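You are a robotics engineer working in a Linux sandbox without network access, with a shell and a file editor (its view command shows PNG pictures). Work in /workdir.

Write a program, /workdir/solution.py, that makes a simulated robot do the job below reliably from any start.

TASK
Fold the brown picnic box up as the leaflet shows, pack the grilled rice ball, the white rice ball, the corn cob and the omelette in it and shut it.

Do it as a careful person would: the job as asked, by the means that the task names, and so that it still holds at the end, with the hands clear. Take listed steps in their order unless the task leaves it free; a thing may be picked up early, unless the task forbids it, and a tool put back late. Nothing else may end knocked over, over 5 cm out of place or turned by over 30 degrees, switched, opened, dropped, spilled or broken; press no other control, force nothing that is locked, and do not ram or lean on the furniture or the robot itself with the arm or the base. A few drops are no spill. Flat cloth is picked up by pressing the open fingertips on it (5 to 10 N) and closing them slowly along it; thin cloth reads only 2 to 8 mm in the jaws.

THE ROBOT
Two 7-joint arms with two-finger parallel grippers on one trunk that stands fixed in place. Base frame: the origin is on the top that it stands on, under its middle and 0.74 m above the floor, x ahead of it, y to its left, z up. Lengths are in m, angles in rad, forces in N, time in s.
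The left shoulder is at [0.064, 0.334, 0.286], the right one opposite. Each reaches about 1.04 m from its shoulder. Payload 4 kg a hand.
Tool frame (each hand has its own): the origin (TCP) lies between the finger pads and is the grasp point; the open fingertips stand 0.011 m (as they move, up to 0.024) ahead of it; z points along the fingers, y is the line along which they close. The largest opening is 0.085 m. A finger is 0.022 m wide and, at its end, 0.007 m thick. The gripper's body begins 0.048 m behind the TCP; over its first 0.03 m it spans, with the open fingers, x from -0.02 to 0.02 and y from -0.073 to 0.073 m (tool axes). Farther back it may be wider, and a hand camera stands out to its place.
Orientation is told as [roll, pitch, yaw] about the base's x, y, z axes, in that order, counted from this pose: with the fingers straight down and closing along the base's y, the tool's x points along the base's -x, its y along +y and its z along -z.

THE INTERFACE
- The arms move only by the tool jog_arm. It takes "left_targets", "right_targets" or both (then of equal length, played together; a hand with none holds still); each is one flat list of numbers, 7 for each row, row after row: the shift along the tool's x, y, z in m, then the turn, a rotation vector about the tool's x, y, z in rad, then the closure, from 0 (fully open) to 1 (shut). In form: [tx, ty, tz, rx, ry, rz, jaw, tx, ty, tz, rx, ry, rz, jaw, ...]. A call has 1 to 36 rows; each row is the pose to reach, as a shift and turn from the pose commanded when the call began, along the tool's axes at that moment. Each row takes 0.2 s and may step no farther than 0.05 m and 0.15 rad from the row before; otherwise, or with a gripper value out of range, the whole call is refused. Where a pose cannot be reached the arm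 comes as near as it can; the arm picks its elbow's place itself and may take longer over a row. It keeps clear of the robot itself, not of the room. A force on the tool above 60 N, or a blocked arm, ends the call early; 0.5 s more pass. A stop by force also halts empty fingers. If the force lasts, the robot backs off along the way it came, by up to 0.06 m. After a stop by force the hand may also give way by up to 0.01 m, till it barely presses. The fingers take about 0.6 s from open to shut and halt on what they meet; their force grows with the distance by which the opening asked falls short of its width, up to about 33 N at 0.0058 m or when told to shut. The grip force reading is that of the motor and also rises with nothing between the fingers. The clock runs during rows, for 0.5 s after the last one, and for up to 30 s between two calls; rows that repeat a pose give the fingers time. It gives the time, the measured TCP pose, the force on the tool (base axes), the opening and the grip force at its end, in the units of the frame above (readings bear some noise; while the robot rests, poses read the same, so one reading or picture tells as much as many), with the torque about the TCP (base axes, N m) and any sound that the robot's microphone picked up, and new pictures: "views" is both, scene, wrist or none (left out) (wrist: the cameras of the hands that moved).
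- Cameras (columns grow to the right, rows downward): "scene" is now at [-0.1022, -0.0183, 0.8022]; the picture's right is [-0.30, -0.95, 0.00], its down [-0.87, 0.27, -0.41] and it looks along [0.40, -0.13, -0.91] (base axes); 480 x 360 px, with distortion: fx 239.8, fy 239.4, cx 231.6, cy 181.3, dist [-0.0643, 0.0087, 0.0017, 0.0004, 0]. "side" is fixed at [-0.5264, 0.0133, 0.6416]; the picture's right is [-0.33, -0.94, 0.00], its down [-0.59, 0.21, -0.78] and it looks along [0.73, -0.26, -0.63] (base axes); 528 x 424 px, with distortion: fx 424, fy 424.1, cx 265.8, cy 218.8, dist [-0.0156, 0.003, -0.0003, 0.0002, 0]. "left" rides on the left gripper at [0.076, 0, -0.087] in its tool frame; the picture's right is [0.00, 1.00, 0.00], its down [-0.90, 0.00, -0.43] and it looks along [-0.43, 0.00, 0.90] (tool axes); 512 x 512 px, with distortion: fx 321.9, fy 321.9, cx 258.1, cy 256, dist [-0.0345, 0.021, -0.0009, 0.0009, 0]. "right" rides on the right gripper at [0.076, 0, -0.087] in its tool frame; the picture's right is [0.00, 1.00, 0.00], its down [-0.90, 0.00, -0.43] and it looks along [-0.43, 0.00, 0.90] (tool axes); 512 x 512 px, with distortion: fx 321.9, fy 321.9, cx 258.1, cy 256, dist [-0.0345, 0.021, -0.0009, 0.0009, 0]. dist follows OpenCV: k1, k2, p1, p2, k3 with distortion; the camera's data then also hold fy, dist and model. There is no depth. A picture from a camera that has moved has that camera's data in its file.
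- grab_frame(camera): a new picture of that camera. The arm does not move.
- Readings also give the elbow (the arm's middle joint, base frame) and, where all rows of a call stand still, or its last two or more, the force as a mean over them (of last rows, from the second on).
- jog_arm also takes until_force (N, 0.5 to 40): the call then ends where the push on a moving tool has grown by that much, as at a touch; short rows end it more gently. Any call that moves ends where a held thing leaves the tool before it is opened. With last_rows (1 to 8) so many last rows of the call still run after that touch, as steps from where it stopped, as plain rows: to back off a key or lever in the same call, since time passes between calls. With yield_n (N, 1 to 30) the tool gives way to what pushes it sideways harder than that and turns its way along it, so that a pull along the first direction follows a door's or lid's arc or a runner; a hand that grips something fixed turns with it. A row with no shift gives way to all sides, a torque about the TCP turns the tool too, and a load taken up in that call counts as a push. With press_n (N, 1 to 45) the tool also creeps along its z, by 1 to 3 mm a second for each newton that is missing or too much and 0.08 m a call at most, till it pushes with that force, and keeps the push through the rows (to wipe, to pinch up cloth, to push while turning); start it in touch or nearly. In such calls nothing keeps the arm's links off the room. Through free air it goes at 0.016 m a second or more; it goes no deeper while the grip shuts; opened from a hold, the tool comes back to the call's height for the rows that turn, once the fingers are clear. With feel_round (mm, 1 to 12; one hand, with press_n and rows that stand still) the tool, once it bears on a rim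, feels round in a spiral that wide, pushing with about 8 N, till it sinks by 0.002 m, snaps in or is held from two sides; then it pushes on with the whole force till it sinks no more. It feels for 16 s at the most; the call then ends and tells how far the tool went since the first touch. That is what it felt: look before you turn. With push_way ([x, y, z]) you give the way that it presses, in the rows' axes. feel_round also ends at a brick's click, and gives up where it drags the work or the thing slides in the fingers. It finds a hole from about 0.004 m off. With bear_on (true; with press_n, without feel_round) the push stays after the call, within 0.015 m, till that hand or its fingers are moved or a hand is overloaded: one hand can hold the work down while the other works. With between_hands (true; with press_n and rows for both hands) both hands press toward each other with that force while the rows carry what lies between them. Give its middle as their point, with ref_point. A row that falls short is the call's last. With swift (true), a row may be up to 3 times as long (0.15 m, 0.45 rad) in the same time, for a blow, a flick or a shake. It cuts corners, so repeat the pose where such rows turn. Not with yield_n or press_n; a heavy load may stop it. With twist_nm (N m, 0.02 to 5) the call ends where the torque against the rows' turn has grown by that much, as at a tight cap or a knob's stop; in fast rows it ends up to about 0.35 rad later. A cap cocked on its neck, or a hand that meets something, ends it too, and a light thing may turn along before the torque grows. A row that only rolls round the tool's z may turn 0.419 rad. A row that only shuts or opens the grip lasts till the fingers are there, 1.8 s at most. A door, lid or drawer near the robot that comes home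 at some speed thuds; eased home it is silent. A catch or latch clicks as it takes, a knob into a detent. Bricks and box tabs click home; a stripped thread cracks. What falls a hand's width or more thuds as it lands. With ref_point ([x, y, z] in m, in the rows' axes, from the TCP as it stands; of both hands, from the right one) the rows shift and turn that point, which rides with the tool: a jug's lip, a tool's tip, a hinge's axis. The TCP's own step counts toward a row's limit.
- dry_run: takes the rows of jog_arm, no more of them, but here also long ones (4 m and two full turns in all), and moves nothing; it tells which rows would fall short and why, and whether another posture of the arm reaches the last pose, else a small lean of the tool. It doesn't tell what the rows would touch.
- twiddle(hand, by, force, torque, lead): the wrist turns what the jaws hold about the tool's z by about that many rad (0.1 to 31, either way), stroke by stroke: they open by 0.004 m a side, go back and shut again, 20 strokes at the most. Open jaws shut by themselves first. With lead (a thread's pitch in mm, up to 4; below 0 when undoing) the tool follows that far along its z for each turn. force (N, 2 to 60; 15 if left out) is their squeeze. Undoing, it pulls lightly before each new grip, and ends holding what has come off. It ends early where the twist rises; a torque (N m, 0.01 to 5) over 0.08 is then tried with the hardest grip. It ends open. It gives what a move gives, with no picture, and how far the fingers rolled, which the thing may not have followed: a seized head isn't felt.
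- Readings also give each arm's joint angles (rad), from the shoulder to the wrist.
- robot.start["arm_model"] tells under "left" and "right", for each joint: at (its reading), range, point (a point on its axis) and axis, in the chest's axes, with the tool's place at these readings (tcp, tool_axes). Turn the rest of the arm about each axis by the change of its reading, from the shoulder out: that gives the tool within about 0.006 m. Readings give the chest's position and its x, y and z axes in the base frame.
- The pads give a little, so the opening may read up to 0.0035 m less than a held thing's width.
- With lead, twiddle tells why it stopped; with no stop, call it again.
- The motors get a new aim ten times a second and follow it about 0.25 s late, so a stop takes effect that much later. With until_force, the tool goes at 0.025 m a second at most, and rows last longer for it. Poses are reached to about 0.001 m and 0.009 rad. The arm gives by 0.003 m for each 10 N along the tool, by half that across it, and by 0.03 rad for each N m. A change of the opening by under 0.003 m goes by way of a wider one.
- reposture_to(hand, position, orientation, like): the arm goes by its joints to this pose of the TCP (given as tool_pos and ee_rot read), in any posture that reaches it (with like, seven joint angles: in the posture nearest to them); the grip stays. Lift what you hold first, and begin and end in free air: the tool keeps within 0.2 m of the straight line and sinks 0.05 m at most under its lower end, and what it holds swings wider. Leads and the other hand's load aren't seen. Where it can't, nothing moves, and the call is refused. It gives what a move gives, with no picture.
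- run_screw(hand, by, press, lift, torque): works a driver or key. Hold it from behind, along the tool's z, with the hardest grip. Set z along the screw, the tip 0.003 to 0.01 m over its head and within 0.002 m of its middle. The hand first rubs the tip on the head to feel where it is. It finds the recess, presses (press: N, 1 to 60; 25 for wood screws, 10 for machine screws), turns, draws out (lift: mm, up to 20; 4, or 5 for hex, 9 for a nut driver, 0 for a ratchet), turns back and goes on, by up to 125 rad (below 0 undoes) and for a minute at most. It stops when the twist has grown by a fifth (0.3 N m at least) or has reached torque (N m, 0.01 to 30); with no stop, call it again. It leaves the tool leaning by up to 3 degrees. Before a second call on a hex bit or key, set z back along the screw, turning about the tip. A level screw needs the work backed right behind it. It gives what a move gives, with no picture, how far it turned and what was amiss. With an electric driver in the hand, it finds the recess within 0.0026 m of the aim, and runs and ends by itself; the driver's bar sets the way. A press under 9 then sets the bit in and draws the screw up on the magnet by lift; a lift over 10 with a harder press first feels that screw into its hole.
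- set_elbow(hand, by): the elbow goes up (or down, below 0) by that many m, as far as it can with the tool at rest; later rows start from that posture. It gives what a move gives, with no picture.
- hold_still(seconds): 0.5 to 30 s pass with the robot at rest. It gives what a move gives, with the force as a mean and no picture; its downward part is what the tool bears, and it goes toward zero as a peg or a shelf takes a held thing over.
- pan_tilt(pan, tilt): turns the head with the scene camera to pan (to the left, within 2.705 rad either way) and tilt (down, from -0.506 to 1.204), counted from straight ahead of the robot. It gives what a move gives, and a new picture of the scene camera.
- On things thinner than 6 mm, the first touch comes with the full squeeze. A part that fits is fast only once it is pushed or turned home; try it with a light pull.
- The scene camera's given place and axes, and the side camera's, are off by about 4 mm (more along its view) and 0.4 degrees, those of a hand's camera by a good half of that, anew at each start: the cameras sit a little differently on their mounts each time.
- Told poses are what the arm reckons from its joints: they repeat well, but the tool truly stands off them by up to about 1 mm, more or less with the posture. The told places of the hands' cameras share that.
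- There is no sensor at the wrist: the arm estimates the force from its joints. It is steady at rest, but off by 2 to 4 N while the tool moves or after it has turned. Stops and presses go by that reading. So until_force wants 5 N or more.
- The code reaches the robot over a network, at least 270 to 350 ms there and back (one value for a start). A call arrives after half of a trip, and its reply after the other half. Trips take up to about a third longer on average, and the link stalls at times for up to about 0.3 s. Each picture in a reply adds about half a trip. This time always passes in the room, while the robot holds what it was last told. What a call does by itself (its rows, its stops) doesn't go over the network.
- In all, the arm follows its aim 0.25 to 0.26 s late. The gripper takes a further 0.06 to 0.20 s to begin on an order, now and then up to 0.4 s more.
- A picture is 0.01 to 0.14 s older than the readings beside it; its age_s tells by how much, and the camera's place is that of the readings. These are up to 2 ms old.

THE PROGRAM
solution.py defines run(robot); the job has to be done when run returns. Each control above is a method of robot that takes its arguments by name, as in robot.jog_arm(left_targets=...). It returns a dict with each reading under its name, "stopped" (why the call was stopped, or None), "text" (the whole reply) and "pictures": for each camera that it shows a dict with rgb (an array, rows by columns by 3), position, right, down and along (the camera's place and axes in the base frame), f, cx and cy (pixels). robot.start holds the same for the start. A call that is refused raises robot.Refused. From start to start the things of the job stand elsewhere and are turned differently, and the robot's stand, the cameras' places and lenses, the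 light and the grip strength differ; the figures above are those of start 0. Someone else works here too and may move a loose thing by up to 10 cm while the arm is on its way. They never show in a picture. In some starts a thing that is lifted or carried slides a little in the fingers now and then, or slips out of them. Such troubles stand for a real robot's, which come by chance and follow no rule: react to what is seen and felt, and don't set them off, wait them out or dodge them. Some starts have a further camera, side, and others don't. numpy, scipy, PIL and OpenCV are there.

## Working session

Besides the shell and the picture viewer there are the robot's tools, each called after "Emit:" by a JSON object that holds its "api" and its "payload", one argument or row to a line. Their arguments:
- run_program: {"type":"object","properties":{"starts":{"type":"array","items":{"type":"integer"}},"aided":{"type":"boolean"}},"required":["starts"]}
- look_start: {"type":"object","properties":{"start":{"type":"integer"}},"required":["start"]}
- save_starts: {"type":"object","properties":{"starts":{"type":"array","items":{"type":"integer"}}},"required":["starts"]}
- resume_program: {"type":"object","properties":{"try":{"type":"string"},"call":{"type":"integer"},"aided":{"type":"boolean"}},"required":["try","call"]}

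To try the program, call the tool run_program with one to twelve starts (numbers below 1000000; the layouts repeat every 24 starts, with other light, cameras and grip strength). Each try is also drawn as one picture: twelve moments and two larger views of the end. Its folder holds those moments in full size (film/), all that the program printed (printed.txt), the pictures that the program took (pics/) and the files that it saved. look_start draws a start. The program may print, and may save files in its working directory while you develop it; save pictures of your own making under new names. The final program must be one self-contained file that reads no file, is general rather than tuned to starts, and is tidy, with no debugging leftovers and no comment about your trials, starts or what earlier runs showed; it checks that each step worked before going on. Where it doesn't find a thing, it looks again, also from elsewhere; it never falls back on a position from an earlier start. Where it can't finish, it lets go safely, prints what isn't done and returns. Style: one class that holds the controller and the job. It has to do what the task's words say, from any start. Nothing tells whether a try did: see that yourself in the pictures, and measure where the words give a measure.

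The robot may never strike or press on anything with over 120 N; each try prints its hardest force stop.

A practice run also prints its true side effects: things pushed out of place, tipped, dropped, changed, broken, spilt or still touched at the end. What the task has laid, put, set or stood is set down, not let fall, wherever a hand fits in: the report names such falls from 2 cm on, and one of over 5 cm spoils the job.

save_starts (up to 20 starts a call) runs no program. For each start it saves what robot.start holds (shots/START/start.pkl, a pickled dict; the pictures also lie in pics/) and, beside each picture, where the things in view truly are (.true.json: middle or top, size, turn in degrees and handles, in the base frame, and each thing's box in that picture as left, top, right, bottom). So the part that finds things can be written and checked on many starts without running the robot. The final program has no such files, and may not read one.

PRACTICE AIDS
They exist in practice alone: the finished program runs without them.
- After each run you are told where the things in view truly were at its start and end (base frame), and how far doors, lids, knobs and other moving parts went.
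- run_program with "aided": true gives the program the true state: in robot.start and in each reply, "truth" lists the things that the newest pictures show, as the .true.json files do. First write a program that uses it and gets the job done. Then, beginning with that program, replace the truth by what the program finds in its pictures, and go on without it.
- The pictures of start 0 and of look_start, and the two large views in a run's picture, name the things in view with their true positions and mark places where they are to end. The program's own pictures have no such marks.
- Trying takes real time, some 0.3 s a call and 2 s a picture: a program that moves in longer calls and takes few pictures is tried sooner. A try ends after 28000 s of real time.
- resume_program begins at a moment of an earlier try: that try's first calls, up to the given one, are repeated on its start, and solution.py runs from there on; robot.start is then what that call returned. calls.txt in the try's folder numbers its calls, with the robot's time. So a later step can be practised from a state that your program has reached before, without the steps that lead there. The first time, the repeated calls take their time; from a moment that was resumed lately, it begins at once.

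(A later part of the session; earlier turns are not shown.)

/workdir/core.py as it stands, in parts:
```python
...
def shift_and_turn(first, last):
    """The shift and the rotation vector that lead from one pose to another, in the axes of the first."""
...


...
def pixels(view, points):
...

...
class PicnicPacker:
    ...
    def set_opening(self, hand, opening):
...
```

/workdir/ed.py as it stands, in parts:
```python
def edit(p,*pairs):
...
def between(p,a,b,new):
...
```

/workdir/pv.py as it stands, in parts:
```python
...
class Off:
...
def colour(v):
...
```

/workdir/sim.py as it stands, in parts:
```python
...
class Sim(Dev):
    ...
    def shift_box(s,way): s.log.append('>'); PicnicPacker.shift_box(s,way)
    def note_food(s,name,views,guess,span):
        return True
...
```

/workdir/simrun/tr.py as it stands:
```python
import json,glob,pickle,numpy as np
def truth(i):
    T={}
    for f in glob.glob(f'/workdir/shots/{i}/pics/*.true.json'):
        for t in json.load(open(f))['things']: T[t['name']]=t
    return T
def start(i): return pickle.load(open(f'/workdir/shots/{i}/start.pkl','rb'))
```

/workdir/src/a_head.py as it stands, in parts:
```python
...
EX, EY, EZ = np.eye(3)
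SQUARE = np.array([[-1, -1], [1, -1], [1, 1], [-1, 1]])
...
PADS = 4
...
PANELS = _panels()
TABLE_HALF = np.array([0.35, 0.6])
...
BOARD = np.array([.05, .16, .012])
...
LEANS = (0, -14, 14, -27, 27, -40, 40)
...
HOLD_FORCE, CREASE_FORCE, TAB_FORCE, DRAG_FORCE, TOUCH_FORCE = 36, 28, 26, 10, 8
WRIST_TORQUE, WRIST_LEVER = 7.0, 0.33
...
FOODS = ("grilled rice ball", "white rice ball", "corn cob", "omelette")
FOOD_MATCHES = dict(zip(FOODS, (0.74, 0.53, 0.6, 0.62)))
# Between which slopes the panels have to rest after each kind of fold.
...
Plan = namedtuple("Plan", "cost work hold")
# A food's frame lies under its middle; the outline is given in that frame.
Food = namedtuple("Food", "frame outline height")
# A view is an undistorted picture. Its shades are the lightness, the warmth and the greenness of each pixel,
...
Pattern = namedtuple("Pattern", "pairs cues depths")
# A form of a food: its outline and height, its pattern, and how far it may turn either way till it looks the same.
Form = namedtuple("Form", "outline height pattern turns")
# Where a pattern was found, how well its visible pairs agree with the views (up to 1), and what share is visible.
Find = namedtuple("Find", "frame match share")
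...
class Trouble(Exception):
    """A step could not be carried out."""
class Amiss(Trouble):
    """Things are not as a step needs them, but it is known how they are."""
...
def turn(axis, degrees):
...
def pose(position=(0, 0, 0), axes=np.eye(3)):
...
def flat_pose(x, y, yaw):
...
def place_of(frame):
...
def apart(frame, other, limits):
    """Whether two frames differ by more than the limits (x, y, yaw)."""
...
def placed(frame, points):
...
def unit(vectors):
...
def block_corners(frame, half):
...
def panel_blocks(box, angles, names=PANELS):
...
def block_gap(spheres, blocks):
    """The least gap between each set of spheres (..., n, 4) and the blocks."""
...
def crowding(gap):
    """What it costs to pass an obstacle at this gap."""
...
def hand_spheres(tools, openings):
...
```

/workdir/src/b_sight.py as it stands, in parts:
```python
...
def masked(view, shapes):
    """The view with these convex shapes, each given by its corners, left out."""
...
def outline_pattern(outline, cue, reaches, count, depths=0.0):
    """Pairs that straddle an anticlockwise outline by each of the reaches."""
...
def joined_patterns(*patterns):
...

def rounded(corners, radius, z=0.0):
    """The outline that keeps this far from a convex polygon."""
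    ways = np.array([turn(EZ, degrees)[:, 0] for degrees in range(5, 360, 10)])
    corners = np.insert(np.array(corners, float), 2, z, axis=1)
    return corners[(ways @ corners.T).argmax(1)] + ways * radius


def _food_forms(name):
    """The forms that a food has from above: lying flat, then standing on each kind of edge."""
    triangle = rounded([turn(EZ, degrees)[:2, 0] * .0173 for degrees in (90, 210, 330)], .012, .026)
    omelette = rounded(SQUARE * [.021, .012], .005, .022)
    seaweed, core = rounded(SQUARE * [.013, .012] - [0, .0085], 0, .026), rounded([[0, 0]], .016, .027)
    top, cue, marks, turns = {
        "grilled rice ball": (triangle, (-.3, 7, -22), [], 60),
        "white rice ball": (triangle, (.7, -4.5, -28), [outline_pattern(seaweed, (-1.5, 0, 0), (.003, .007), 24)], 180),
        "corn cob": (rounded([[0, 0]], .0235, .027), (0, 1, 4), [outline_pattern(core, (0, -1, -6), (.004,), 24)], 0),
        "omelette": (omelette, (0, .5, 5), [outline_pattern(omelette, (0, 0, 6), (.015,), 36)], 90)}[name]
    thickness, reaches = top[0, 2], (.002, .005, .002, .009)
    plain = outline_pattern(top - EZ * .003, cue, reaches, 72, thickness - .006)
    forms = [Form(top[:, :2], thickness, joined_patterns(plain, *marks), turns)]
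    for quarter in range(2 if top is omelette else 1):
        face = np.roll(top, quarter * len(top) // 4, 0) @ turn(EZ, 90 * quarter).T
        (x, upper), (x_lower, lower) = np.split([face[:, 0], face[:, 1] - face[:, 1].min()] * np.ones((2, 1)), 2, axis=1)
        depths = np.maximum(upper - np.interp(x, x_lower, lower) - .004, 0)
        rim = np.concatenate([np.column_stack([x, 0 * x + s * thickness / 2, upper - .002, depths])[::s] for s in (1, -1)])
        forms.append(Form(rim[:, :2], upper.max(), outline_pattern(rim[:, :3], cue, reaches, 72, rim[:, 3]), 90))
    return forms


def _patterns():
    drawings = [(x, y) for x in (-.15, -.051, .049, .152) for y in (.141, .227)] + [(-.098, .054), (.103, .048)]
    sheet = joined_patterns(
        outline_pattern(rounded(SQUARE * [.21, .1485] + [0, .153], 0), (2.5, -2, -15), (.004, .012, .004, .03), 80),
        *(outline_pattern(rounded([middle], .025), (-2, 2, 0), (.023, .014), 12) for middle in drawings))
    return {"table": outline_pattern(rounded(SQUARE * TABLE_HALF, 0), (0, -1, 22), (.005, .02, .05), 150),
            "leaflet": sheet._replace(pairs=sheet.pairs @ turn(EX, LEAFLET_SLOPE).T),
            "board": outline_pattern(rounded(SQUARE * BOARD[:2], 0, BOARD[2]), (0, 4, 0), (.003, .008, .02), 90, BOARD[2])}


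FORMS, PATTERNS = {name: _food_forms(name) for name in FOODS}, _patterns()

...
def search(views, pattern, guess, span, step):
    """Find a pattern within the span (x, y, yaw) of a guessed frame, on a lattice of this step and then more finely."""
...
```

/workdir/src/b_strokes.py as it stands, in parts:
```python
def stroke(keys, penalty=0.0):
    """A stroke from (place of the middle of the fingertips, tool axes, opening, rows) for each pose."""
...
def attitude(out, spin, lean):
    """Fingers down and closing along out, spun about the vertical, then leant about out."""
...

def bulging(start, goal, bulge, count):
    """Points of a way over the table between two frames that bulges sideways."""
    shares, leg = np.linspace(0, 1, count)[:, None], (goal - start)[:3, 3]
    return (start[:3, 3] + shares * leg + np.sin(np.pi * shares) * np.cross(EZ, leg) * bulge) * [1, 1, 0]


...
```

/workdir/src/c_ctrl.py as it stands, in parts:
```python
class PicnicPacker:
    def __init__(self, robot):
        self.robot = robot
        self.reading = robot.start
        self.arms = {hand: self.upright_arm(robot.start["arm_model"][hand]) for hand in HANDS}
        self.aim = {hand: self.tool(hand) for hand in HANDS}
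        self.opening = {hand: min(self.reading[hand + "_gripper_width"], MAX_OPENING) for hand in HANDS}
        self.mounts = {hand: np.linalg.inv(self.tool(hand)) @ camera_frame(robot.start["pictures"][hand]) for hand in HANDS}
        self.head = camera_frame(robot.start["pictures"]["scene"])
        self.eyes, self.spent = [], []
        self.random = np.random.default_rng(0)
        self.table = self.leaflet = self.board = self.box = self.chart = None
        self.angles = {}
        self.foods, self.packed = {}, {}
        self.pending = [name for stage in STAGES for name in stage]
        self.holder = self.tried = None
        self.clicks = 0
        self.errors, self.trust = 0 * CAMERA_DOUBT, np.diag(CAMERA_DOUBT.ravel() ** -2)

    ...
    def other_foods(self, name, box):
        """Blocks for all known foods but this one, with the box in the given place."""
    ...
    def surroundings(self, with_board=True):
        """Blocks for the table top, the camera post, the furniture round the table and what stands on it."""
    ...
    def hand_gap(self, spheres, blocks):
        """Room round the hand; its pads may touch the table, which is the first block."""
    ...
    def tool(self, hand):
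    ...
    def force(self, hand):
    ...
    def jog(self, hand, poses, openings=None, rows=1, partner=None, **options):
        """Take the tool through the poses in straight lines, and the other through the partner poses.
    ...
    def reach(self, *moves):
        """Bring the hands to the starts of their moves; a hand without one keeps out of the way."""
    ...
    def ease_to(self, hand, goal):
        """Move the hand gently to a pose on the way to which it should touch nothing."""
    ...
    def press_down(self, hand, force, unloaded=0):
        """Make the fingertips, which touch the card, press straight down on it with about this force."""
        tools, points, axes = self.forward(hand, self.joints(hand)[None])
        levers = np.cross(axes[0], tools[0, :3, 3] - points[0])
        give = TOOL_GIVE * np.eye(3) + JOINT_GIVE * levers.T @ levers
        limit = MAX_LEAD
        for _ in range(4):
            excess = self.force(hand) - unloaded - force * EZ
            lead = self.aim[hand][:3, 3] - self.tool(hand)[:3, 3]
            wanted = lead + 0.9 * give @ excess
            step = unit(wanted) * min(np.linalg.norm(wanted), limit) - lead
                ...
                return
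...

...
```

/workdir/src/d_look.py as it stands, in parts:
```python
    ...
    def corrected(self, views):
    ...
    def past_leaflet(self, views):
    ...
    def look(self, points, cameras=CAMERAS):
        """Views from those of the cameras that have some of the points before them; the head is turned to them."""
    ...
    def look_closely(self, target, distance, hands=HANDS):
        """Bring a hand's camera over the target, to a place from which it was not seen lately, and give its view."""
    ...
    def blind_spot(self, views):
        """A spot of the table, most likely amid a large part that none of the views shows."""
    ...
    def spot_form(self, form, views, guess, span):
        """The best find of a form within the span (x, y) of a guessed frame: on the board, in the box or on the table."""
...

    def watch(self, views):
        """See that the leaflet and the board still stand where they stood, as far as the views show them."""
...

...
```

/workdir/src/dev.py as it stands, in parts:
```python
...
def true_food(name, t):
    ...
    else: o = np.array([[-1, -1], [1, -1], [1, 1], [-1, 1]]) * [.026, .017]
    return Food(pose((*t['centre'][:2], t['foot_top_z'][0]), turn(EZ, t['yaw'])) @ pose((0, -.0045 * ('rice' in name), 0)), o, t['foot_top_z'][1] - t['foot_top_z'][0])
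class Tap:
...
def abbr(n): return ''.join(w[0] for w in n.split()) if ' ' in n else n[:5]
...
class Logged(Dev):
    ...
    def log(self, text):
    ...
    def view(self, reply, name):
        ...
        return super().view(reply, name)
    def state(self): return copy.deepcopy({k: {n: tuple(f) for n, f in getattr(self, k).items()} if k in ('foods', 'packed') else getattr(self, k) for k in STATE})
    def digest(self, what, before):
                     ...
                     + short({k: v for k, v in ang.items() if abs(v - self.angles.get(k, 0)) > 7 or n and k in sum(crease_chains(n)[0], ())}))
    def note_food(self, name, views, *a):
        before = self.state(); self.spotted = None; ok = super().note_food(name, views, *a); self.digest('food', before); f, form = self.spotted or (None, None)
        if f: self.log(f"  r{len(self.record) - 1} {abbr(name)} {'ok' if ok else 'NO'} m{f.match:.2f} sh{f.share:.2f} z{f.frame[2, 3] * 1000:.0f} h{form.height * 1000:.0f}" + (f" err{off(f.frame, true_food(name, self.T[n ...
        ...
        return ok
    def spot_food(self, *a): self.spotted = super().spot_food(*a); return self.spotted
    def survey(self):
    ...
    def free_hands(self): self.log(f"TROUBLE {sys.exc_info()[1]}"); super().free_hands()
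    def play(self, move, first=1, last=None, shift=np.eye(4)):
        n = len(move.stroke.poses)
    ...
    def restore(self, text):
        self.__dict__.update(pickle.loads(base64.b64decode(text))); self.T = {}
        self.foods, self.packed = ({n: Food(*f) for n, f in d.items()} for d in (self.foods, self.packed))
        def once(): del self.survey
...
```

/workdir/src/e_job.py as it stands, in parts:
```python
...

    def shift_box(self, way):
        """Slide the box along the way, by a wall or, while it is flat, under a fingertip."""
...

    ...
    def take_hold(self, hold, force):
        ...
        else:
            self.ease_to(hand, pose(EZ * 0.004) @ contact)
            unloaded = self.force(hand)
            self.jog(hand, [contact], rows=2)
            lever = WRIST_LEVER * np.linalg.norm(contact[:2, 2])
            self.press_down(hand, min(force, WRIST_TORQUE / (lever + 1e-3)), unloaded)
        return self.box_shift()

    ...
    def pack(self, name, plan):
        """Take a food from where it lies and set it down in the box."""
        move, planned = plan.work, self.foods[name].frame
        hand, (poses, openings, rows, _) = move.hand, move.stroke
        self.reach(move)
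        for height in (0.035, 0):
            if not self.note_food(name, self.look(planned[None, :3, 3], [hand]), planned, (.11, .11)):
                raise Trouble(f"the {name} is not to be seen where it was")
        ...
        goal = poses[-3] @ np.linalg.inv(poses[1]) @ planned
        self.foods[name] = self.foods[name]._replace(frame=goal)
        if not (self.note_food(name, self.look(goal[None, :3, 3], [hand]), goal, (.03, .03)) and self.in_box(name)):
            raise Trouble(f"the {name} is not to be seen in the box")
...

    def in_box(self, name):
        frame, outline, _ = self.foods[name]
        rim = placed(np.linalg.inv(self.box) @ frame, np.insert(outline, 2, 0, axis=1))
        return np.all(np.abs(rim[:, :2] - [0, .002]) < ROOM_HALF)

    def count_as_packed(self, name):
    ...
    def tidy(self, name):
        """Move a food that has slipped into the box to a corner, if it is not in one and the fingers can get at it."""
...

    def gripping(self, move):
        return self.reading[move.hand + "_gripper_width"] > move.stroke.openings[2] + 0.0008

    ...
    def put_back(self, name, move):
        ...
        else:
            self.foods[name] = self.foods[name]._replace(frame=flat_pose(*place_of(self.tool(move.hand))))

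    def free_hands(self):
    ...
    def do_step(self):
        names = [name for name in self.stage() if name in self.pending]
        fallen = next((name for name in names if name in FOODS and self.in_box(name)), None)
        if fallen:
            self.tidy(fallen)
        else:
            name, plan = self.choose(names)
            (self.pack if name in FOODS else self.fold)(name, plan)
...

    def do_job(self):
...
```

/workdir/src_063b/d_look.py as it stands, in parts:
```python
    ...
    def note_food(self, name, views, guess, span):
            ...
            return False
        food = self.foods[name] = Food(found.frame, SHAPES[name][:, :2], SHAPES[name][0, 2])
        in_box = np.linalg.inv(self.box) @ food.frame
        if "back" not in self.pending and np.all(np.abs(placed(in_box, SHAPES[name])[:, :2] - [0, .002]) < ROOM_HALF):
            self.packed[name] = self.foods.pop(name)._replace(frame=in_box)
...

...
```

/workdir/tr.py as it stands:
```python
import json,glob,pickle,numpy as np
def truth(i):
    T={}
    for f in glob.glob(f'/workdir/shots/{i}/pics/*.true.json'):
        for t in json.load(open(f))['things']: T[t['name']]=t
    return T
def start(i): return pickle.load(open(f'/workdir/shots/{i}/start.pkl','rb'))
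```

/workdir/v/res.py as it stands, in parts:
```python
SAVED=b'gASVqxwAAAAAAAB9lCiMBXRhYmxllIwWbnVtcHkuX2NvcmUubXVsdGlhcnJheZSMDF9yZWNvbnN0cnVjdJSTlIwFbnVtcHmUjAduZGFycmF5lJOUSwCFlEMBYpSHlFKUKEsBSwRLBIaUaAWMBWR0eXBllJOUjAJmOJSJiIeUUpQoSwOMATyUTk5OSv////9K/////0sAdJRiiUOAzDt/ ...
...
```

```bash
cd /workdir && python3 - <<'E'
from ed import *
between('src/b_sight.py','def _food_forms(','def _patterns(','''def lying(top, cue, turns, *marks):
    """A food that lies flat, from the outline of its top."""
    rim = outline_pattern(top - EZ * .003, cue, FOOD_REACHES, 72, top[0, 2] - .006)
    return Food(np.eye(4), top[:, :2], top[0, 2], joined_patterns(rim, *marks), turns)


def on_edge(top, cue):
    """A food that stands on its edge, from the outline that its top has when it lies flat."""
    upper, lower = np.split(top - [0, top[:, 1].min(), 0], 2)
    depths = np.maximum(upper[:, 1] - np.interp(upper[:, 0], lower[:, 0], lower[:, 1]) - .004, 0)
    rim = np.concatenate([(upper[:, [0, 2, 1]] * [1, side / 2, 1])[::side] for side in (1, -1)])
    return Food(np.eye(4), rim[:, :2], rim[:, 2].max(),
                outline_pattern(rim - EZ * .002, cue, FOOD_REACHES, 72, [*depths, *depths[::-1]]), 90)


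def _forms():
    """The ways in which each food can rest; the first is as it is served."""
    ball = rounded([turn(EZ, degrees)[:2, 0] * .0173 for degrees in (90, 210, 330)], .012, .026)
    cob = rounded([[0, 0]], .0235, .027)
    roll, turned_roll = (rounded(SQUARE * half, .005, .022) for half in ((.021, .012), (.012, .021)))
    grilled, white, corn, egg = (-.3, 7, -22), (.7, -4.5, -28), (0, 1, 4), (0, .5, 5)
    seaweed = outline_pattern(rounded(SQUARE * [.013, .012] - [0, .0085], 0, .026), (-1.5, 0, 0), (.003, .007), 24)
    core = outline_pattern(rounded([[0, 0]], .016, .027), (0, -1, -6), (.004,), 24)
    evenness = outline_pattern(roll, (0, 0, 6), (.015,), 36)
    return dict(zip(FOODS, ([lying(ball, grilled, 60), on_edge(ball, grilled)],
                            [lying(ball, white, 180, seaweed), lying(ball, white, 60), on_edge(ball, white)],
                            [lying(cob, corn, 0, core), on_edge(cob, corn)],
                            [lying(roll, egg, 90, evenness), on_edge(roll, egg), on_edge(turned_roll, egg)])))


''')
edit('src/b_sight.py',("{name: _food_forms(name) for name in FOODS}, _patterns()","_forms(), _patterns()"),
('''def rounded(corners''','''def sharpened(pattern):
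    """A pattern that only a strong edge in just the right place bears out."""
    middles = pattern.pairs.mean(1, keepdims=True)
    return Pattern(middles + unit(pattern.pairs - middles) * .002, pattern.cues * .3, pattern.depths)


def rounded(corners'''))
edit('src/a_head.py',('''# A form of a food: its outline and height, its pattern, and how far it may turn either way till it looks the same.
Form = namedtuple("Form", "outline height pattern turns")
''',''),('''# A food's frame lies under its middle; the outline is given in that frame.
Food = namedtuple("Food", "frame outline height")''','''# A food's frame lies under its middle, and its outline and pattern are given in that frame. Turns tells how far it
# can be turned either way before it looks the same again.
Food = namedtuple("Food", "frame outline height pattern turns")'''),
("FOOD_MATCHES = ","FOOD_REACHES = (.002, .005, .002, .009)\nFOOD_MATCHES = "))
between('src/d_look.py','    def spot_food(','    def watch(','''    def spot_food(self, name, forms, views, guess, span):
        """The best find of a food, and the one of its forms that fits there most sharply."""
        others = [block_corners(*other) for other in self.other_foods(name, self.box)]
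        views = [masked(view, others) for view in self.past_leaflet(self.corrected(views))]
        finds = [self.spot_form(form, views, guess, span) for form in forms]
        sharp = [search(views, sharpened(form.pattern), found.frame, (.004, .004, 10), (.004, .004, 10))
                 for form, found in zip(forms, finds)]
        best = np.argmax([fit.match * fit.share * (1.1 if fit is sharp[0] else 1) for fit in sharp])
        return finds[best], forms[best]

    def note_food(self, name, forms, views, guess, span):
        """Note where and how a food rests if the views show it well, and tell whether they do."""
        if not views:
            return False
        found, form = self.spot_food(name, forms, views, guess, span)
        rigour = 1 if apart(guess, found.frame, (.006, .006, 180)) else 0.7
        if found.match < rigour * FOOD_MATCHES[name] or found.share < rigour * 0.75:
            return False
        self.foods[name] = form._replace(frame=found.frame)
        return True

    def find_foods(self, views):
        """Find the foods with the hands' cameras: in the box, on the board, or wherever else they have got to."""
        close, far = ([view for view in views if (view.name == "scene") == kind] for kind in (False, True))
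        self.foods = {}
        for name, food in list(self.packed.items()):
            if self.note_food(name, [food], close, self.box @ food.frame, (.03, .03)):
                self.count_as_packed(name)
        missing = [name for name in FOODS if name in self.lost or name in self.pending
                   and not self.note_food(name, FORMS[name][:1], close, pose(EZ * BOARD[2]) @ self.board, BOARD[:2])]
        for name in sorted(missing, key=lambda name: name in self.lost):
            glimpse = self.spot_form(FORMS[name][0], self.past_leaflet(far), self.table, TABLE_HALF)
            hints = [self.lost.get(name, self.board)] * 2 + [glimpse.frame, self.box]
            self.hunt_food(name, [hint[:3, 3] for hint in hints], close)

    def hunt_food(self, name, hints, views):
        """Look for a food at the hinted spots and then where the views show nothing, till two looks agree."""
        for target in hints + [None] * 6:
            new = self.look_closely(self.blind_spot(views) if target is None else target, 0.36)
            views = views + new
            if self.note_food(name, FORMS[name], new, self.table, TABLE_HALF):
                frame = self.foods.pop(name).frame
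                if self.note_food(name, FORMS[name], new + self.look_closely(frame[:3, 3], 0.25), frame, (.03, .03)):
                    self.lost.pop(name, None)
                    return
        raise Trouble(f"the {name} cannot be found")

''')
edit('src/c_ctrl.py',("self.foods, self.packed = {}, {}","self.foods, self.packed, self.lost = {}, {}, {}"),
('''    def play(self''','''    def touch_down(self, hand, contact, force):
        """Bring the fingertips gently to a pose of contact and press there with this force."""
        self.ease_to(hand, pose(EZ * 0.004) @ contact)
        unloaded = self.force(hand)
        self.jog(hand, [contact], rows=2)
        lever = WRIST_LEVER * np.linalg.norm(contact[:2, 2])
        self.press_down(hand, min(force, WRIST_TORQUE / (lever + 1e-3)), unloaded)

    def play(self'''),("Make the fingertips, which touch the card, press straight down on it with about this force.","Make the fingertips press straight down on what they touch with about this force."))
edit('src/b_strokes.py',('''def bulging(''','''def topple_strokes(food, way, penalty):
    """Strokes in the frame of a food on its edge that draw its top this way till it lies down."""
    pivot, strokes = way * food.outline[:, 1].max(), []
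    for spin, lean in itertools.product((0, 180), LEANS):
        axes = attitude(way, spin, lean)
        top = EZ * food.height - way * .003 - axes[:, 2] * [.012, .012, 0]
        arc = [pivot + turn(np.cross(EZ, way), degrees) @ (top - pivot) for degrees in (0, 15, 30, 45)]
        strokes.append(stroke([(tip, axes, 0, 4) for tip in (top + EZ * .05, *arc, arc[-1] + EZ * .06)],
                              penalty + (lean / 30) ** 2))
    return strokes


def bulging('''))
edit('src/e_job.py',('''            self.ease_to(hand, pose(EZ * 0.004) @ contact)
            unloaded = self.force(hand)
            self.jog(hand, [contact], rows=2)
            lever = WRIST_LEVER * np.linalg.norm(contact[:2, 2])
            self.press_down(hand, min(force, WRIST_TORQUE / (lever + 1e-3)), unloaded)
''','''            self.touch_down(hand, contact, force)
'''),
("        move, planned = plan.work, self.foods[name].frame\n        hand, (poses, openings, rows, _) = move.hand, move.stroke\n",
 "        move, food = plan.work, self.foods[name]\n        hand, planned, (poses, openings, _, _) = move.hand, food.frame, move.stroke\n"),
("self.note_food(name, self.look(planned","self.note_food(name, [food], self.look(planned"),
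('''        self.foods[name] = self.foods[name]._replace(frame=goal)
        if not (self.note_food(name, self.look(goal[None, :3, 3], [hand]), goal, (.03, .03)) and self.in_box(name)):''',
'''        if not (self.note_food(name, [food], self.look(goal[None, :3, 3], [hand]), goal, (.03, .03)) and self.in_box(name)):
            self.lost[name] = goal'''),
("        frame, outline, _ = self.foods[name]\n        rim = placed(np.linalg.inv(self.box) @ frame, np.insert(outline, 2, 0, axis=1))\n",
"        food = self.foods[name]\n        rim = placed(np.linalg.inv(self.box) @ food.frame, np.insert(food.outline, 2, 0, axis=1))\n"),
("            self.foods[name] = self.foods[name]._replace(frame=flat_pose(*place_of(self.tool(move.hand))))\n","            self.lost[name] = flat_pose(*place_of(self.tool(move.hand)))\n"),
('''    def gripping(self, move):''','''    def lay_flat(self, name):
        """Tip a food that has come to rest on its edge over to the side where there is room."""
        food, strokes = self.foods[name], []
        blocks = self.other_foods(name, self.box) + panel_blocks(self.box, self.angles, list(PANELS)[1:])
        for way in (EY, -EY):
            landing = placed(food.frame, way * (.015 + food.height / 2) + EZ * .02)
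            room = min(self.hand_gap(np.append(landing, .01)[None], self.surroundings(False) + blocks),
                       (TABLE_HALF - np.abs(placed(np.linalg.inv(self.table), landing)[:2])).min() - .04)
            strokes += [s for s in topple_strokes(food, way, 4 * crowding(room))
                        if block_gap(hand_spheres(food.frame @ s.poses, 0)[:, PADS:], blocks).min() > 0]
        moves = self.moves(strokes, food.frame, with_board=False)
        if not moves:
            raise Trouble(f"the hands cannot get at the {name}")
        self.reach(moves[0])
        self.lost[name] = food.frame
        self.touch_down(moves[0].hand, moves[0].stroke.poses[1], TOUCH_FORCE)
        self.play(moves[0], first=2, shift=self.aim[moves[0].hand] @ np.linalg.inv(moves[0].stroke.poses[1]))
        self.hunt_food(name, [food.frame[:3, 3]] * 2, [])

    def gripping(self, move):'''),
('''        fallen = next((name for name in names if name in FOODS and self.in_box(name)), None)
        if fallen:
            self.tidy(fallen)
        else:
''','''        first = self.foods.get(names[0])
        if first and first.height > FORMS[names[0]][0].height:
            self.lay_flat(names[0])
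            raise Amiss(f"the {names[0]} had come to rest on its edge")
        if first and self.in_box(names[0]):
            self.tidy(names[0])
        else:
'''))
edit('src/dev.py',("def note_food(self, name, views, *a):","def note_food(self, name, *a):"),("super().note_food(name, views, *a)","super().note_food(name, *a)"),
("t['foot_top_z'][1] - t['foot_top_z'][0])","t['foot_top_z'][1] - t['foot_top_z'][0], None, 0)"),
("{n: tuple(f) for n, f in getattr(self, k).items()}","{n: tuple(f[:3]) for n, f in getattr(self, k).items()}"),
("{n: Food(*f) for","{n: Food(*f, *FORMS[n][0][3:]) for"))
edit('sim.py',("def note_food(s,name,views,guess,span):","def note_food(s,*a):"))
edit('sim2.py',("Food(*f)","Food(*f,None,0)")); edit('ta.py',("Food(*f)","Food(*f,None,0)"))
E
./mk ea.py; cat > t30.py <<'E'
from pv import *
import sys
for run,rng in eval(sys.argv[1]):
    O=Off(run); d=O.d; T={}
    for n,r in enumerate(O.R):
        T.update(r['T'])
        if rng is not None and n not in rng or rng is None and r['what']!='food': continue
        d.__dict__.update(r['after']); V=[v for v in O.views(n) if v.name!='scene']; s=''
        for f in FOODS:
            if f not in r['T']: continue
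            t=T[f]; d.packed={}; d.foods={g:Food(pose((*T[g]['centre'][:2],0)),SQUARE*.016,.03,0,0) for g in FOODS if g in T}
            for vs in [[v] for v in V[:3]]+[V[:2],V[1:3]]*(len(V)>2):
                x,fm=d.spot_food(f,FORMS[f],vs,pose((*t['centre'][:2],0)),(.03,.03))
                if x.share>.75: s+=f" {abbr(f)[0]}{t.get('tilt')}:{[fm is y for y in FORMS[f]].index(True)}/{x.match:.2f}/{np.linalg.norm(x.frame[:2,3]-t['centre'][:2])*1000:.0f}"
        print(run[-2:],n,s,flush=True)
E
python3 t30.py "[('064_start29',range(4)),('065_start23',None)]"
```

```text
29 0  g90:1/0.80/3 g90:0/0.77/7 g90:1/0.83/2 g90:1/0.79/3 g90:1/0.81/3
29 1  g90:1/0.86/3 g90:0/0.74/5 g90:1/0.83/8 g90:0/0.70/5 g90:0/0.65/25 w180:1/0.91/5 w180:1/0.87/2 w180:1/0.95/4 w180:1/0.87/5 w180:1/0.88/5
29 2  g90:1/0.89/2 g90:1/0.82/6 g90:1/0.93/3 g90:1/0.81/5 g90:1/0.79/4 w180:2/0.37/73 w180:1/0.90/4 w180:1/0.90/4 w180:1/0.87/5 c90:1/0.95/2 c90:1/0.86/1 c90:1/0.80/2 c90:1/0.88/0 c90:1/0.82/1
29 3  g90:1/0.84/2 g90:1/0.79/5 g90:1/0.82/3 g90:1/0.82/3 g90:1/0.78/5 w180:1/0.91/5 w180:1/0.90/5 w180:1/0.90/3 w180:1/0.88/6 w180:1/0.85/5 c90:1/0.92/1 c90:1/0.71/2 c90:1/0.92/1 c90:1/0.80/1 o90:2/0.88/1 o90:2/0.71/2 o90:2/0.83/1 o90:2/0.83/1 o90:2/0.78/1
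23 1  g0:0/0.98/1 w0:0/0.82/5 c0:0/0.86/2 o0:0/0.86/1
23 32  w0:0/0.86/7 o0:0/0.89/2
23 33  w0:1/0.92/7 o0:0/0.88/2
23 35  g0:0/0.99/3 w0:1/0.91/5 c0:0/0.86/1
23 36  g0:0/1.00/5 c0:0/0.88/2
23 37  g0:0/0.99/5 c0:0/0.83/1
23 39  c0:0/0.86/2
23 40  w0:0/0.82/6 o0:0/0.90/1
23 41  w0:0/0.83/6 o0:0/0.89/3
23 43  w0:1/0.97/6 c0:0/0.56/2
23 44  o0:0/0.89/1
23 45  o0:0/0.89/1
23 47  w0:1/0.99/5 c0:0/0.83/1 o0:0/0.86/2
23 48  g0:0/0.95/4
23 49  g0:0/0.96/4
23 51  g0:0/0.67/5 w0:1/0.94/5 c0:0/0.84/1 o0:2/0.82/10
```

```bash
cd /workdir && python3 - <<'E'
from ed import *
edit('src/e_job.py',('''        first = self.foods.get(names[0])
        if first and first.height > FORMS[names[0]][0].height:
            self.lay_flat(names[0])
            raise Amiss(f"the {names[0]} had come to rest on its edge")
        if first and self.in_box(names[0]):
''','''        if names[0] in FOODS and self.stands_on_edge(names[0]):
            self.lay_flat(names[0])
        elif names[0] in FOODS and self.in_box(names[0]):
'''),
('''        self.hunt_food(name, [food.frame[:3, 3]] * 2, [])
''','''        self.hunt_food(name, [food.frame[:3, 3]] * 2, [])
        if self.stands_on_edge(name):
            raise Amiss(f"the {name} still stands on its edge")

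    def stands_on_edge(self, name):
        return self.foods[name].height > FORMS[name][0].height
'''))
edit('src/dev.py',("    def shift_box(self, way):","    def lay_flat(self, name): self.log('LAYFLAT'); super().lay_flat(name)\n    def tidy(self, name): self.log('TIDY'); super().tidy(name)\n    def shift_box(self, way):"))
E
cat > ed2.py <<'E'
class Dropper(Logged):
    def pack(self, name, plan): self.now = name; super().pack(name, plan)
    def play(self, move, first=1, last=None, shift=np.eye(4)):
        name = getattr(self, 'now', None)
        if (first, last) != (4, -3) or name not in DROPS: return super().play(move, first, last, shift)
        frac = DROPS.pop(name); hand = move.hand; poses = move.stroke.poses
        line = np.concatenate([[poses[k] @ pose(l[:3] * s, Rotation.from_rotvec(l[3:] * s).as_matrix()) for s in np.arange(0, 1, .05)] for k in range(3, len(poses) - 4) for l in [shift_and_turn(poses[k], poses[k + 1])]])
        mid = np.linalg.inv(self.box) @ line @ np.linalg.inv(poses[1]) @ self.foods[name].frame
        k = np.argmax(np.abs(mid[:, :2, 3]).max(1) < frac)
        self.jog(hand, list(line[20:k:20]) + [line[k]], rows=2); self.set_opening(hand, self.opening[hand] + .012); self.set_opening(hand, self.opening[hand] - .012)
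        raise Trouble(f'TEST DROP at {mid[k][:2, 3]}')
def run(robot):
    d = Dropper(robot); d.restore(SAVED); d.do_job()
DROPS = dict(zip(FOODS, (.075, .1, .07, .1)))
E
python3 mkres.py 063_start29 334 ed2.py
```

```text
(no output)
```

Emit:
{"api": "resume_program", "payload": {
  "try": "063_start29",
  "call": 334,
  "aided": true
}}

```text
start 29: the program ran to its end; ended at 1614 s after 253 calls; force stops 0; side effects: picnic white was dropped, not set down; white rice ball was let fall 7 cm into its place; picture: runs/066_start29/film.png
truly, at the start (base frame, m): brown picnic box middle [0.32, -0.366, 0.002], turned 67.0 degrees; grilled rice ball middle [0.591, -0.538, 0.025], turned 5.0 degrees; brown picnic box inside top [0.318, -0.365, 0.003], turned 67.0 degrees; white rice ball middle [0.662, -0.392, 0.025], turned -33.0 degrees; corn cob middle [0.626, -0.469, 0.026], turned -25.0 degrees; omelette middle [0.693, -0.322, 0.023], turned -19.0 degrees; leaflet middle [0.484, -0.069, 0.133], turned -47.0 degrees; brown picnic box front wall middle [0.423, -0.409, 0.002], turned to -0.0 degrees (shut 90.0, open 0.0); brown picnic box wall top middle [0.45, -0.42, 0.002], turned to -0.0 degrees (shut 90.0, open 0.0); brown picnic box left front ear middle [0.38, -0.513, 0.002], turned to -0.0 degrees (shut 90.0, open 0.0); brown picnic box inner wall middle [0.476, -0.431, 0.002], turned to -0.0 degrees (shut 90.0, open 0.0); brown picnic box right back ear middle [0.26, -0.219, 0.002], turned to 0.0 degrees (shut 90.0, open 0.0); brown picnic box right side middle [0.363, -0.262, 0.002], turned to 0.0 degrees (shut 90.0, open 0.0); brown picnic box left side middle [0.276, -0.469, 0.002], turned to 0.0 degrees (shut 90.0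, open 0.0); brown picnic box right front ear middle [0.467, -0.306, 0.002], turned to -0.0 degrees (shut 90.0, open 0.0); brown picnic box right lid wing middle [0.154, -0.186, 0.002], turned to 0.0 degrees (shut 90.0, open 0.0)
truly, at the end (base frame, m): brown picnic box middle [0.437, -0.384, 0.002], turned 171.0 degrees; grilled rice ball middle [0.493, -0.34, 0.016], turned 119.0 degrees; brown picnic box inside top [0.437, -0.385, 0.003], turned 171.0 degrees; white rice ball middle [0.587, -0.377, 0.017], turned -160.0 degrees; corn cob middle [0.632, -0.471, 0.026], turned -24.0 degrees; omelette middle [0.698, -0.323, 0.023], turned -18.0 degrees; brown picnic box lid flap middle [0.397, -0.649, 0.137], turned to 54.5 degrees (shut 90.0, open 0.0); brown picnic box right lid wing middle [0.332, -0.561, 0.091], turned to 102.7 degrees (shut 90.0, open 0.0)
truly, parts that move: brown picnic box front wall turns from 90 (shut) to 0 (open) degrees: -0 at the start, -0 to 89.5 on the way, 89.4 at the end; brown picnic box wall top turns from 90 (shut) to 0 (open) degrees: -0 at the start, -0 to 91.3 on the way, 89.8 at the end; brown picnic box left front ear turns from 90 (shut) to 0 (open) degrees: -0 at the start, -0 to 89.6 on the way, 89.6 at the end; brown picnic box inner wall turns from 90 (shut) to 0 (open) degrees: -0 at the start, -0 to 89.8 on the way, 89.4 at the end; brown picnic box right back ear turns from 90 (shut) to 0 (open) degrees: 0 at the start, 0 to 89.3 on the way, 89.1 at the end; brown picnic box right side turns from 90 (shut) to 0 (open) degrees: 0 at the start, 0 to 90.8 on the way, 90.8 at the end; brown picnic box left side turns from 90 (shut) to 0 (open) degrees: 0 at the start, 0 to 90.7 on the way, 90.3 at the end; brown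 picnic box right front ear turns from 90 (shut) to 0 (open) degrees: -0 at the start, -0 to -0 on the way, -0 at the end
Trying again: TEST DROP at [-0.074 -0.047].
Trying again: the grilled rice ball is not to be seen where it was.
Trying again: the grilled rice ball is not where it was.
Trying again: the grilled rice ball is not where it was.
Trying again: the grilled rice ball is not where it was.
Trying again: TEST DROP at [-0.1   -0.026].
Trying again: the white rice ball still stands on its edge.
Trying again: the white rice ball still stands on its edge.
Stopped: the white rice ball is not where it was. Not done: white rice ball, corn cob, omelette, lid.
#253 END real 891
```

```bash
cd /workdir; cut -c1-170 runs/066_start29/log.txt | grep -v "cc ok\|omele ok\|table(" ; cat > t27.py <<'E'
from pv import *
import sys
O=Off(sys.argv[1]); ims=[]; T={}; want=eval(sys.argv[2])
for n,r in enumerate(O.R):
    T.update(r['T'])
    if n not in want: continue
    name=FOODS[want[n]]
    for v in O.views(n):
        if v.name=='scene': continue
        p=pixels(v,np.array(T[name]['centre'])); im=cv2.resize(cv2.getRectSubPix(colour(v).astype(np.uint8),(200,200),tuple(map(float,np.clip(p,0,511)))),(260,260))
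        cv2.putText(im,f"{n} t{T[name].get('tilt')} z{T[name]['centre'][2]}",(4,16),0,.5,(255,255,0)); ims.append(im)
ims+=[0*ims[0]]*(-len(ims)%5)
cv2.imwrite('v/a.png',np.vstack([np.hstack(ims[i:i+5]) for i in range(0,len(ims),5)])[...,::-1])
E
```

```text
#2 GRB 0.6 r(-308,-133)z(0.2,-0.0)x(-1.0,0.1)  at(279.5,-398.6,131.5) t1
#11   r0 grb ok m0.95 sh1.00 z12 h26 err(1,1,5.3) tilt 0
#13   r1 grb ok m0.96 sh1.00 z12 h26 err(-0,2,5.9) tilt 0
#15   w49.9/45.9 g15
#20 TROUBLE TEST DROP at [-0.074 -0.047]
#24 SURVEY
#35   r2 loose rssss m0.79 s88 d2.6 moved(0,1,0.1) err(0,1,-0.1) 
#37   r3 wrb ok m0.87 sh1.00 z12 h26 err(-1,-1,0.3) tilt 0
#40   r4 grb ok m0.86 sh1.00 z3 h50 err(-3,4,-3.9) tilt 90
#42   r5 grb ok m0.85 sh1.00 z3 h50 err(-3,4,-3.3) tilt 90
#42 LAYFLAT
#52   r6 grb ok m0.96 sh1.00 z3 h26 err(0,8,59.6) tilt 180
#55   r7 grb ok m0.96 sh1.00 z3 h26 err(1,9,-59.8) tilt 180
#55 SHIFT 6 to (362.9,-385.0,167.6) t179
#61   r8 FIRM sr m0.74 s53 d1.2 moved(-0,-0,0.0) err(0,1,-0.1) 
#66   r9 FIRM sr m0.75 s83 d1.2 moved(-0,-0,0.0) err(1,1,0.3) 
#66 GRB 0.2 r(17,16)z(0.2,0.1)x(-0.8,-0.5)  at(363.3,-384.8,167.6) t222
#69   r10 grb NO m0.97 sh0.65 z3 h26 err(1,9,-54.5) tilt 180
#69 TROUBLE the grilled rice ball is not to be seen where it was
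#73 SURVEY
#91   r11 loose lrssss m0.69 s321 d1.6 moved(-2,-0,-0.3) err(-1,1,0.0) 
#94   r12 grb NO m0.57 sh1.00 z12 h26 err(-140,-241,-40.9) tilt 180
#94   r12 wrb ok m0.87 sh1.00 z12 h26 err(-0,0,2.1) tilt 0
#97   r13 grb NO m0.58 sh1.00 z12 h50 err(-227,-34,-56.9) tilt 180
#99   r14 grb NO m0.49 sh1.00 z12 h26 err(-229,-46,5.0) tilt 180
#101   r15 grb ok m0.96 sh1.00 z3 h26 err(0,6,-58.8) tilt 180
#103   r16 grb ok m0.97 sh1.00 z3 h26 err(0,6,-59.4) tilt 180
#103 SHIFT 3 to (421.0,-371.0,179.4) t367
#109   r17 FIRM sr m0.77 s53 d1.2 moved(-0,-0,0.0) err(0,1,-0.2) 
#114   r18 FIRM sr m0.77 s99 d1.2 moved(-0,0,0.1) err(0,1,-0.1) 
#114 GRB 0.3 r(-4,-29)z(0.0,0.0)x(-0.4,0.9)  at(421.7,-371.0,179.5) t413
#117   r19 grb ok m0.88 sh1.00 z3 h26 err(0,6,-58.3) tilt 180
#117 TROUBLE the grilled rice ball is not where it was
#121 SHIFT 2 to (435.7,-371.0,175.5) t431
#127   r20 FIRM sr m0.79 s33 d1.4 moved(-0,0,-0.0) err(0,-0,-0.1) 
#132   r21 FIRM sr m0.81 s69 d1.3 moved(-0,-0,0.0) err(0,1,-0.1) 
#132 GRB 1.0 r(-28,-59)z(-0.1,-0.2)x(0.3,0.9)  at(435.7,-371.1,175.5) t462
#135   r22 grb ok m0.82 sh1.00 z3 h26 err(1,4,58.9) tilt 180
#135 TROUBLE the grilled rice ball is not where it was
#139 SHIFT 2 to (435.7,-385.1,171.5) t484
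#145   r23 FIRM sr m0.79 s63 d1.2 moved(-0,-0,0.0) err(0,1,0.0) 
#150   r24 FIRM sr m0.77 s90 d1.2 moved(-0,-0,0.0) err(0,1,0.2) 
#150 GRB 0.8 r(-44,-66)z(0.0,0.0)x(-1.0,-0.2)  at(436.5,-384.9,171.5) t510
#153   r25 grb ok m0.96 sh1.00 z3 h26 err(1,9,59.1) tilt 180 in(-45.7,-50.7,-113.4)
#153 TROUBLE the grilled rice ball is not where it was
#157 TIDY
#157 WRB 0.3 r(-225,-19)z(0.0,0.0)x(-0.8,-0.6)  at(436.5,-384.9,171.5) t523
#161   r26 wrb ok m0.89 sh1.00 z12 h26 err(-1,-1,1.4) tilt 0
#163   r27 wrb ok m0.89 sh1.00 z12 h26 err(-1,-1,0.8) tilt 0
#165   w48.8/45.9 g9
#170 TROUBLE TEST DROP at [-0.1   -0.026]
#174 SURVEY
#191   r28 loose lrssss m0.67 s291 d1.6 moved(-1,-1,-0.2) err(-1,-0,-0.0) 
#194   r29 grb ok m0.82 sh1.00 z3 h26 err(1,7,54.5) tilt 180 in(-45.3,-50.3,-117.8)
#196   r30 wrb ok m0.72 sh1.00 z0 h50 err(5,3,175.4) tilt 90
#198   r31 wrb ok m0.74 sh1.00 z0 h50 err(5,3,176.1) tilt 90
#198 LAYFLAT
#209   r32 wrb ok m0.68 sh1.00 z0 h50 err(3,-1,162.4) tilt 90
#211   r33 wrb ok m0.67 sh1.00 z0 h50 err(4,-1,164.9) tilt 90
#211 TROUBLE the white rice ball still stands on its edge
#214 LAYFLAT
#224   r34 wrb ok m0.82 sh1.00 z0 h50 err(4,4,178.7) tilt 90
#226   r35 wrb ok m0.75 sh1.00 z0 h50 err(4,4,179.3) tilt 90
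#226 TROUBLE the white rice ball still stands on its edge
#229 LAYFLAT
#239   r36 wrb ok m0.90 sh1.00 z0 h26 err(1,8,-179.1) tilt 164
#241   r37 wrb ok m0.90 sh1.00 z0 h26 err(1,9,-179.7) tilt 164
#241 WRB 0.2 r(-146,-29)z(0.0,0.0)x(0.9,0.5)  at(438.0,-383.7,171.3) t875
#244   r38 wrb ok m0.94 sh1.00 z0 h26 err(-4,11,179.7) tilt 164
#246   r39 wrb ok m0.93 sh1.00 z0 h26 err(-6,8,179.1) tilt 164
#246 TROUBLE the white rice ball is not where it was
#253 END real 891
```

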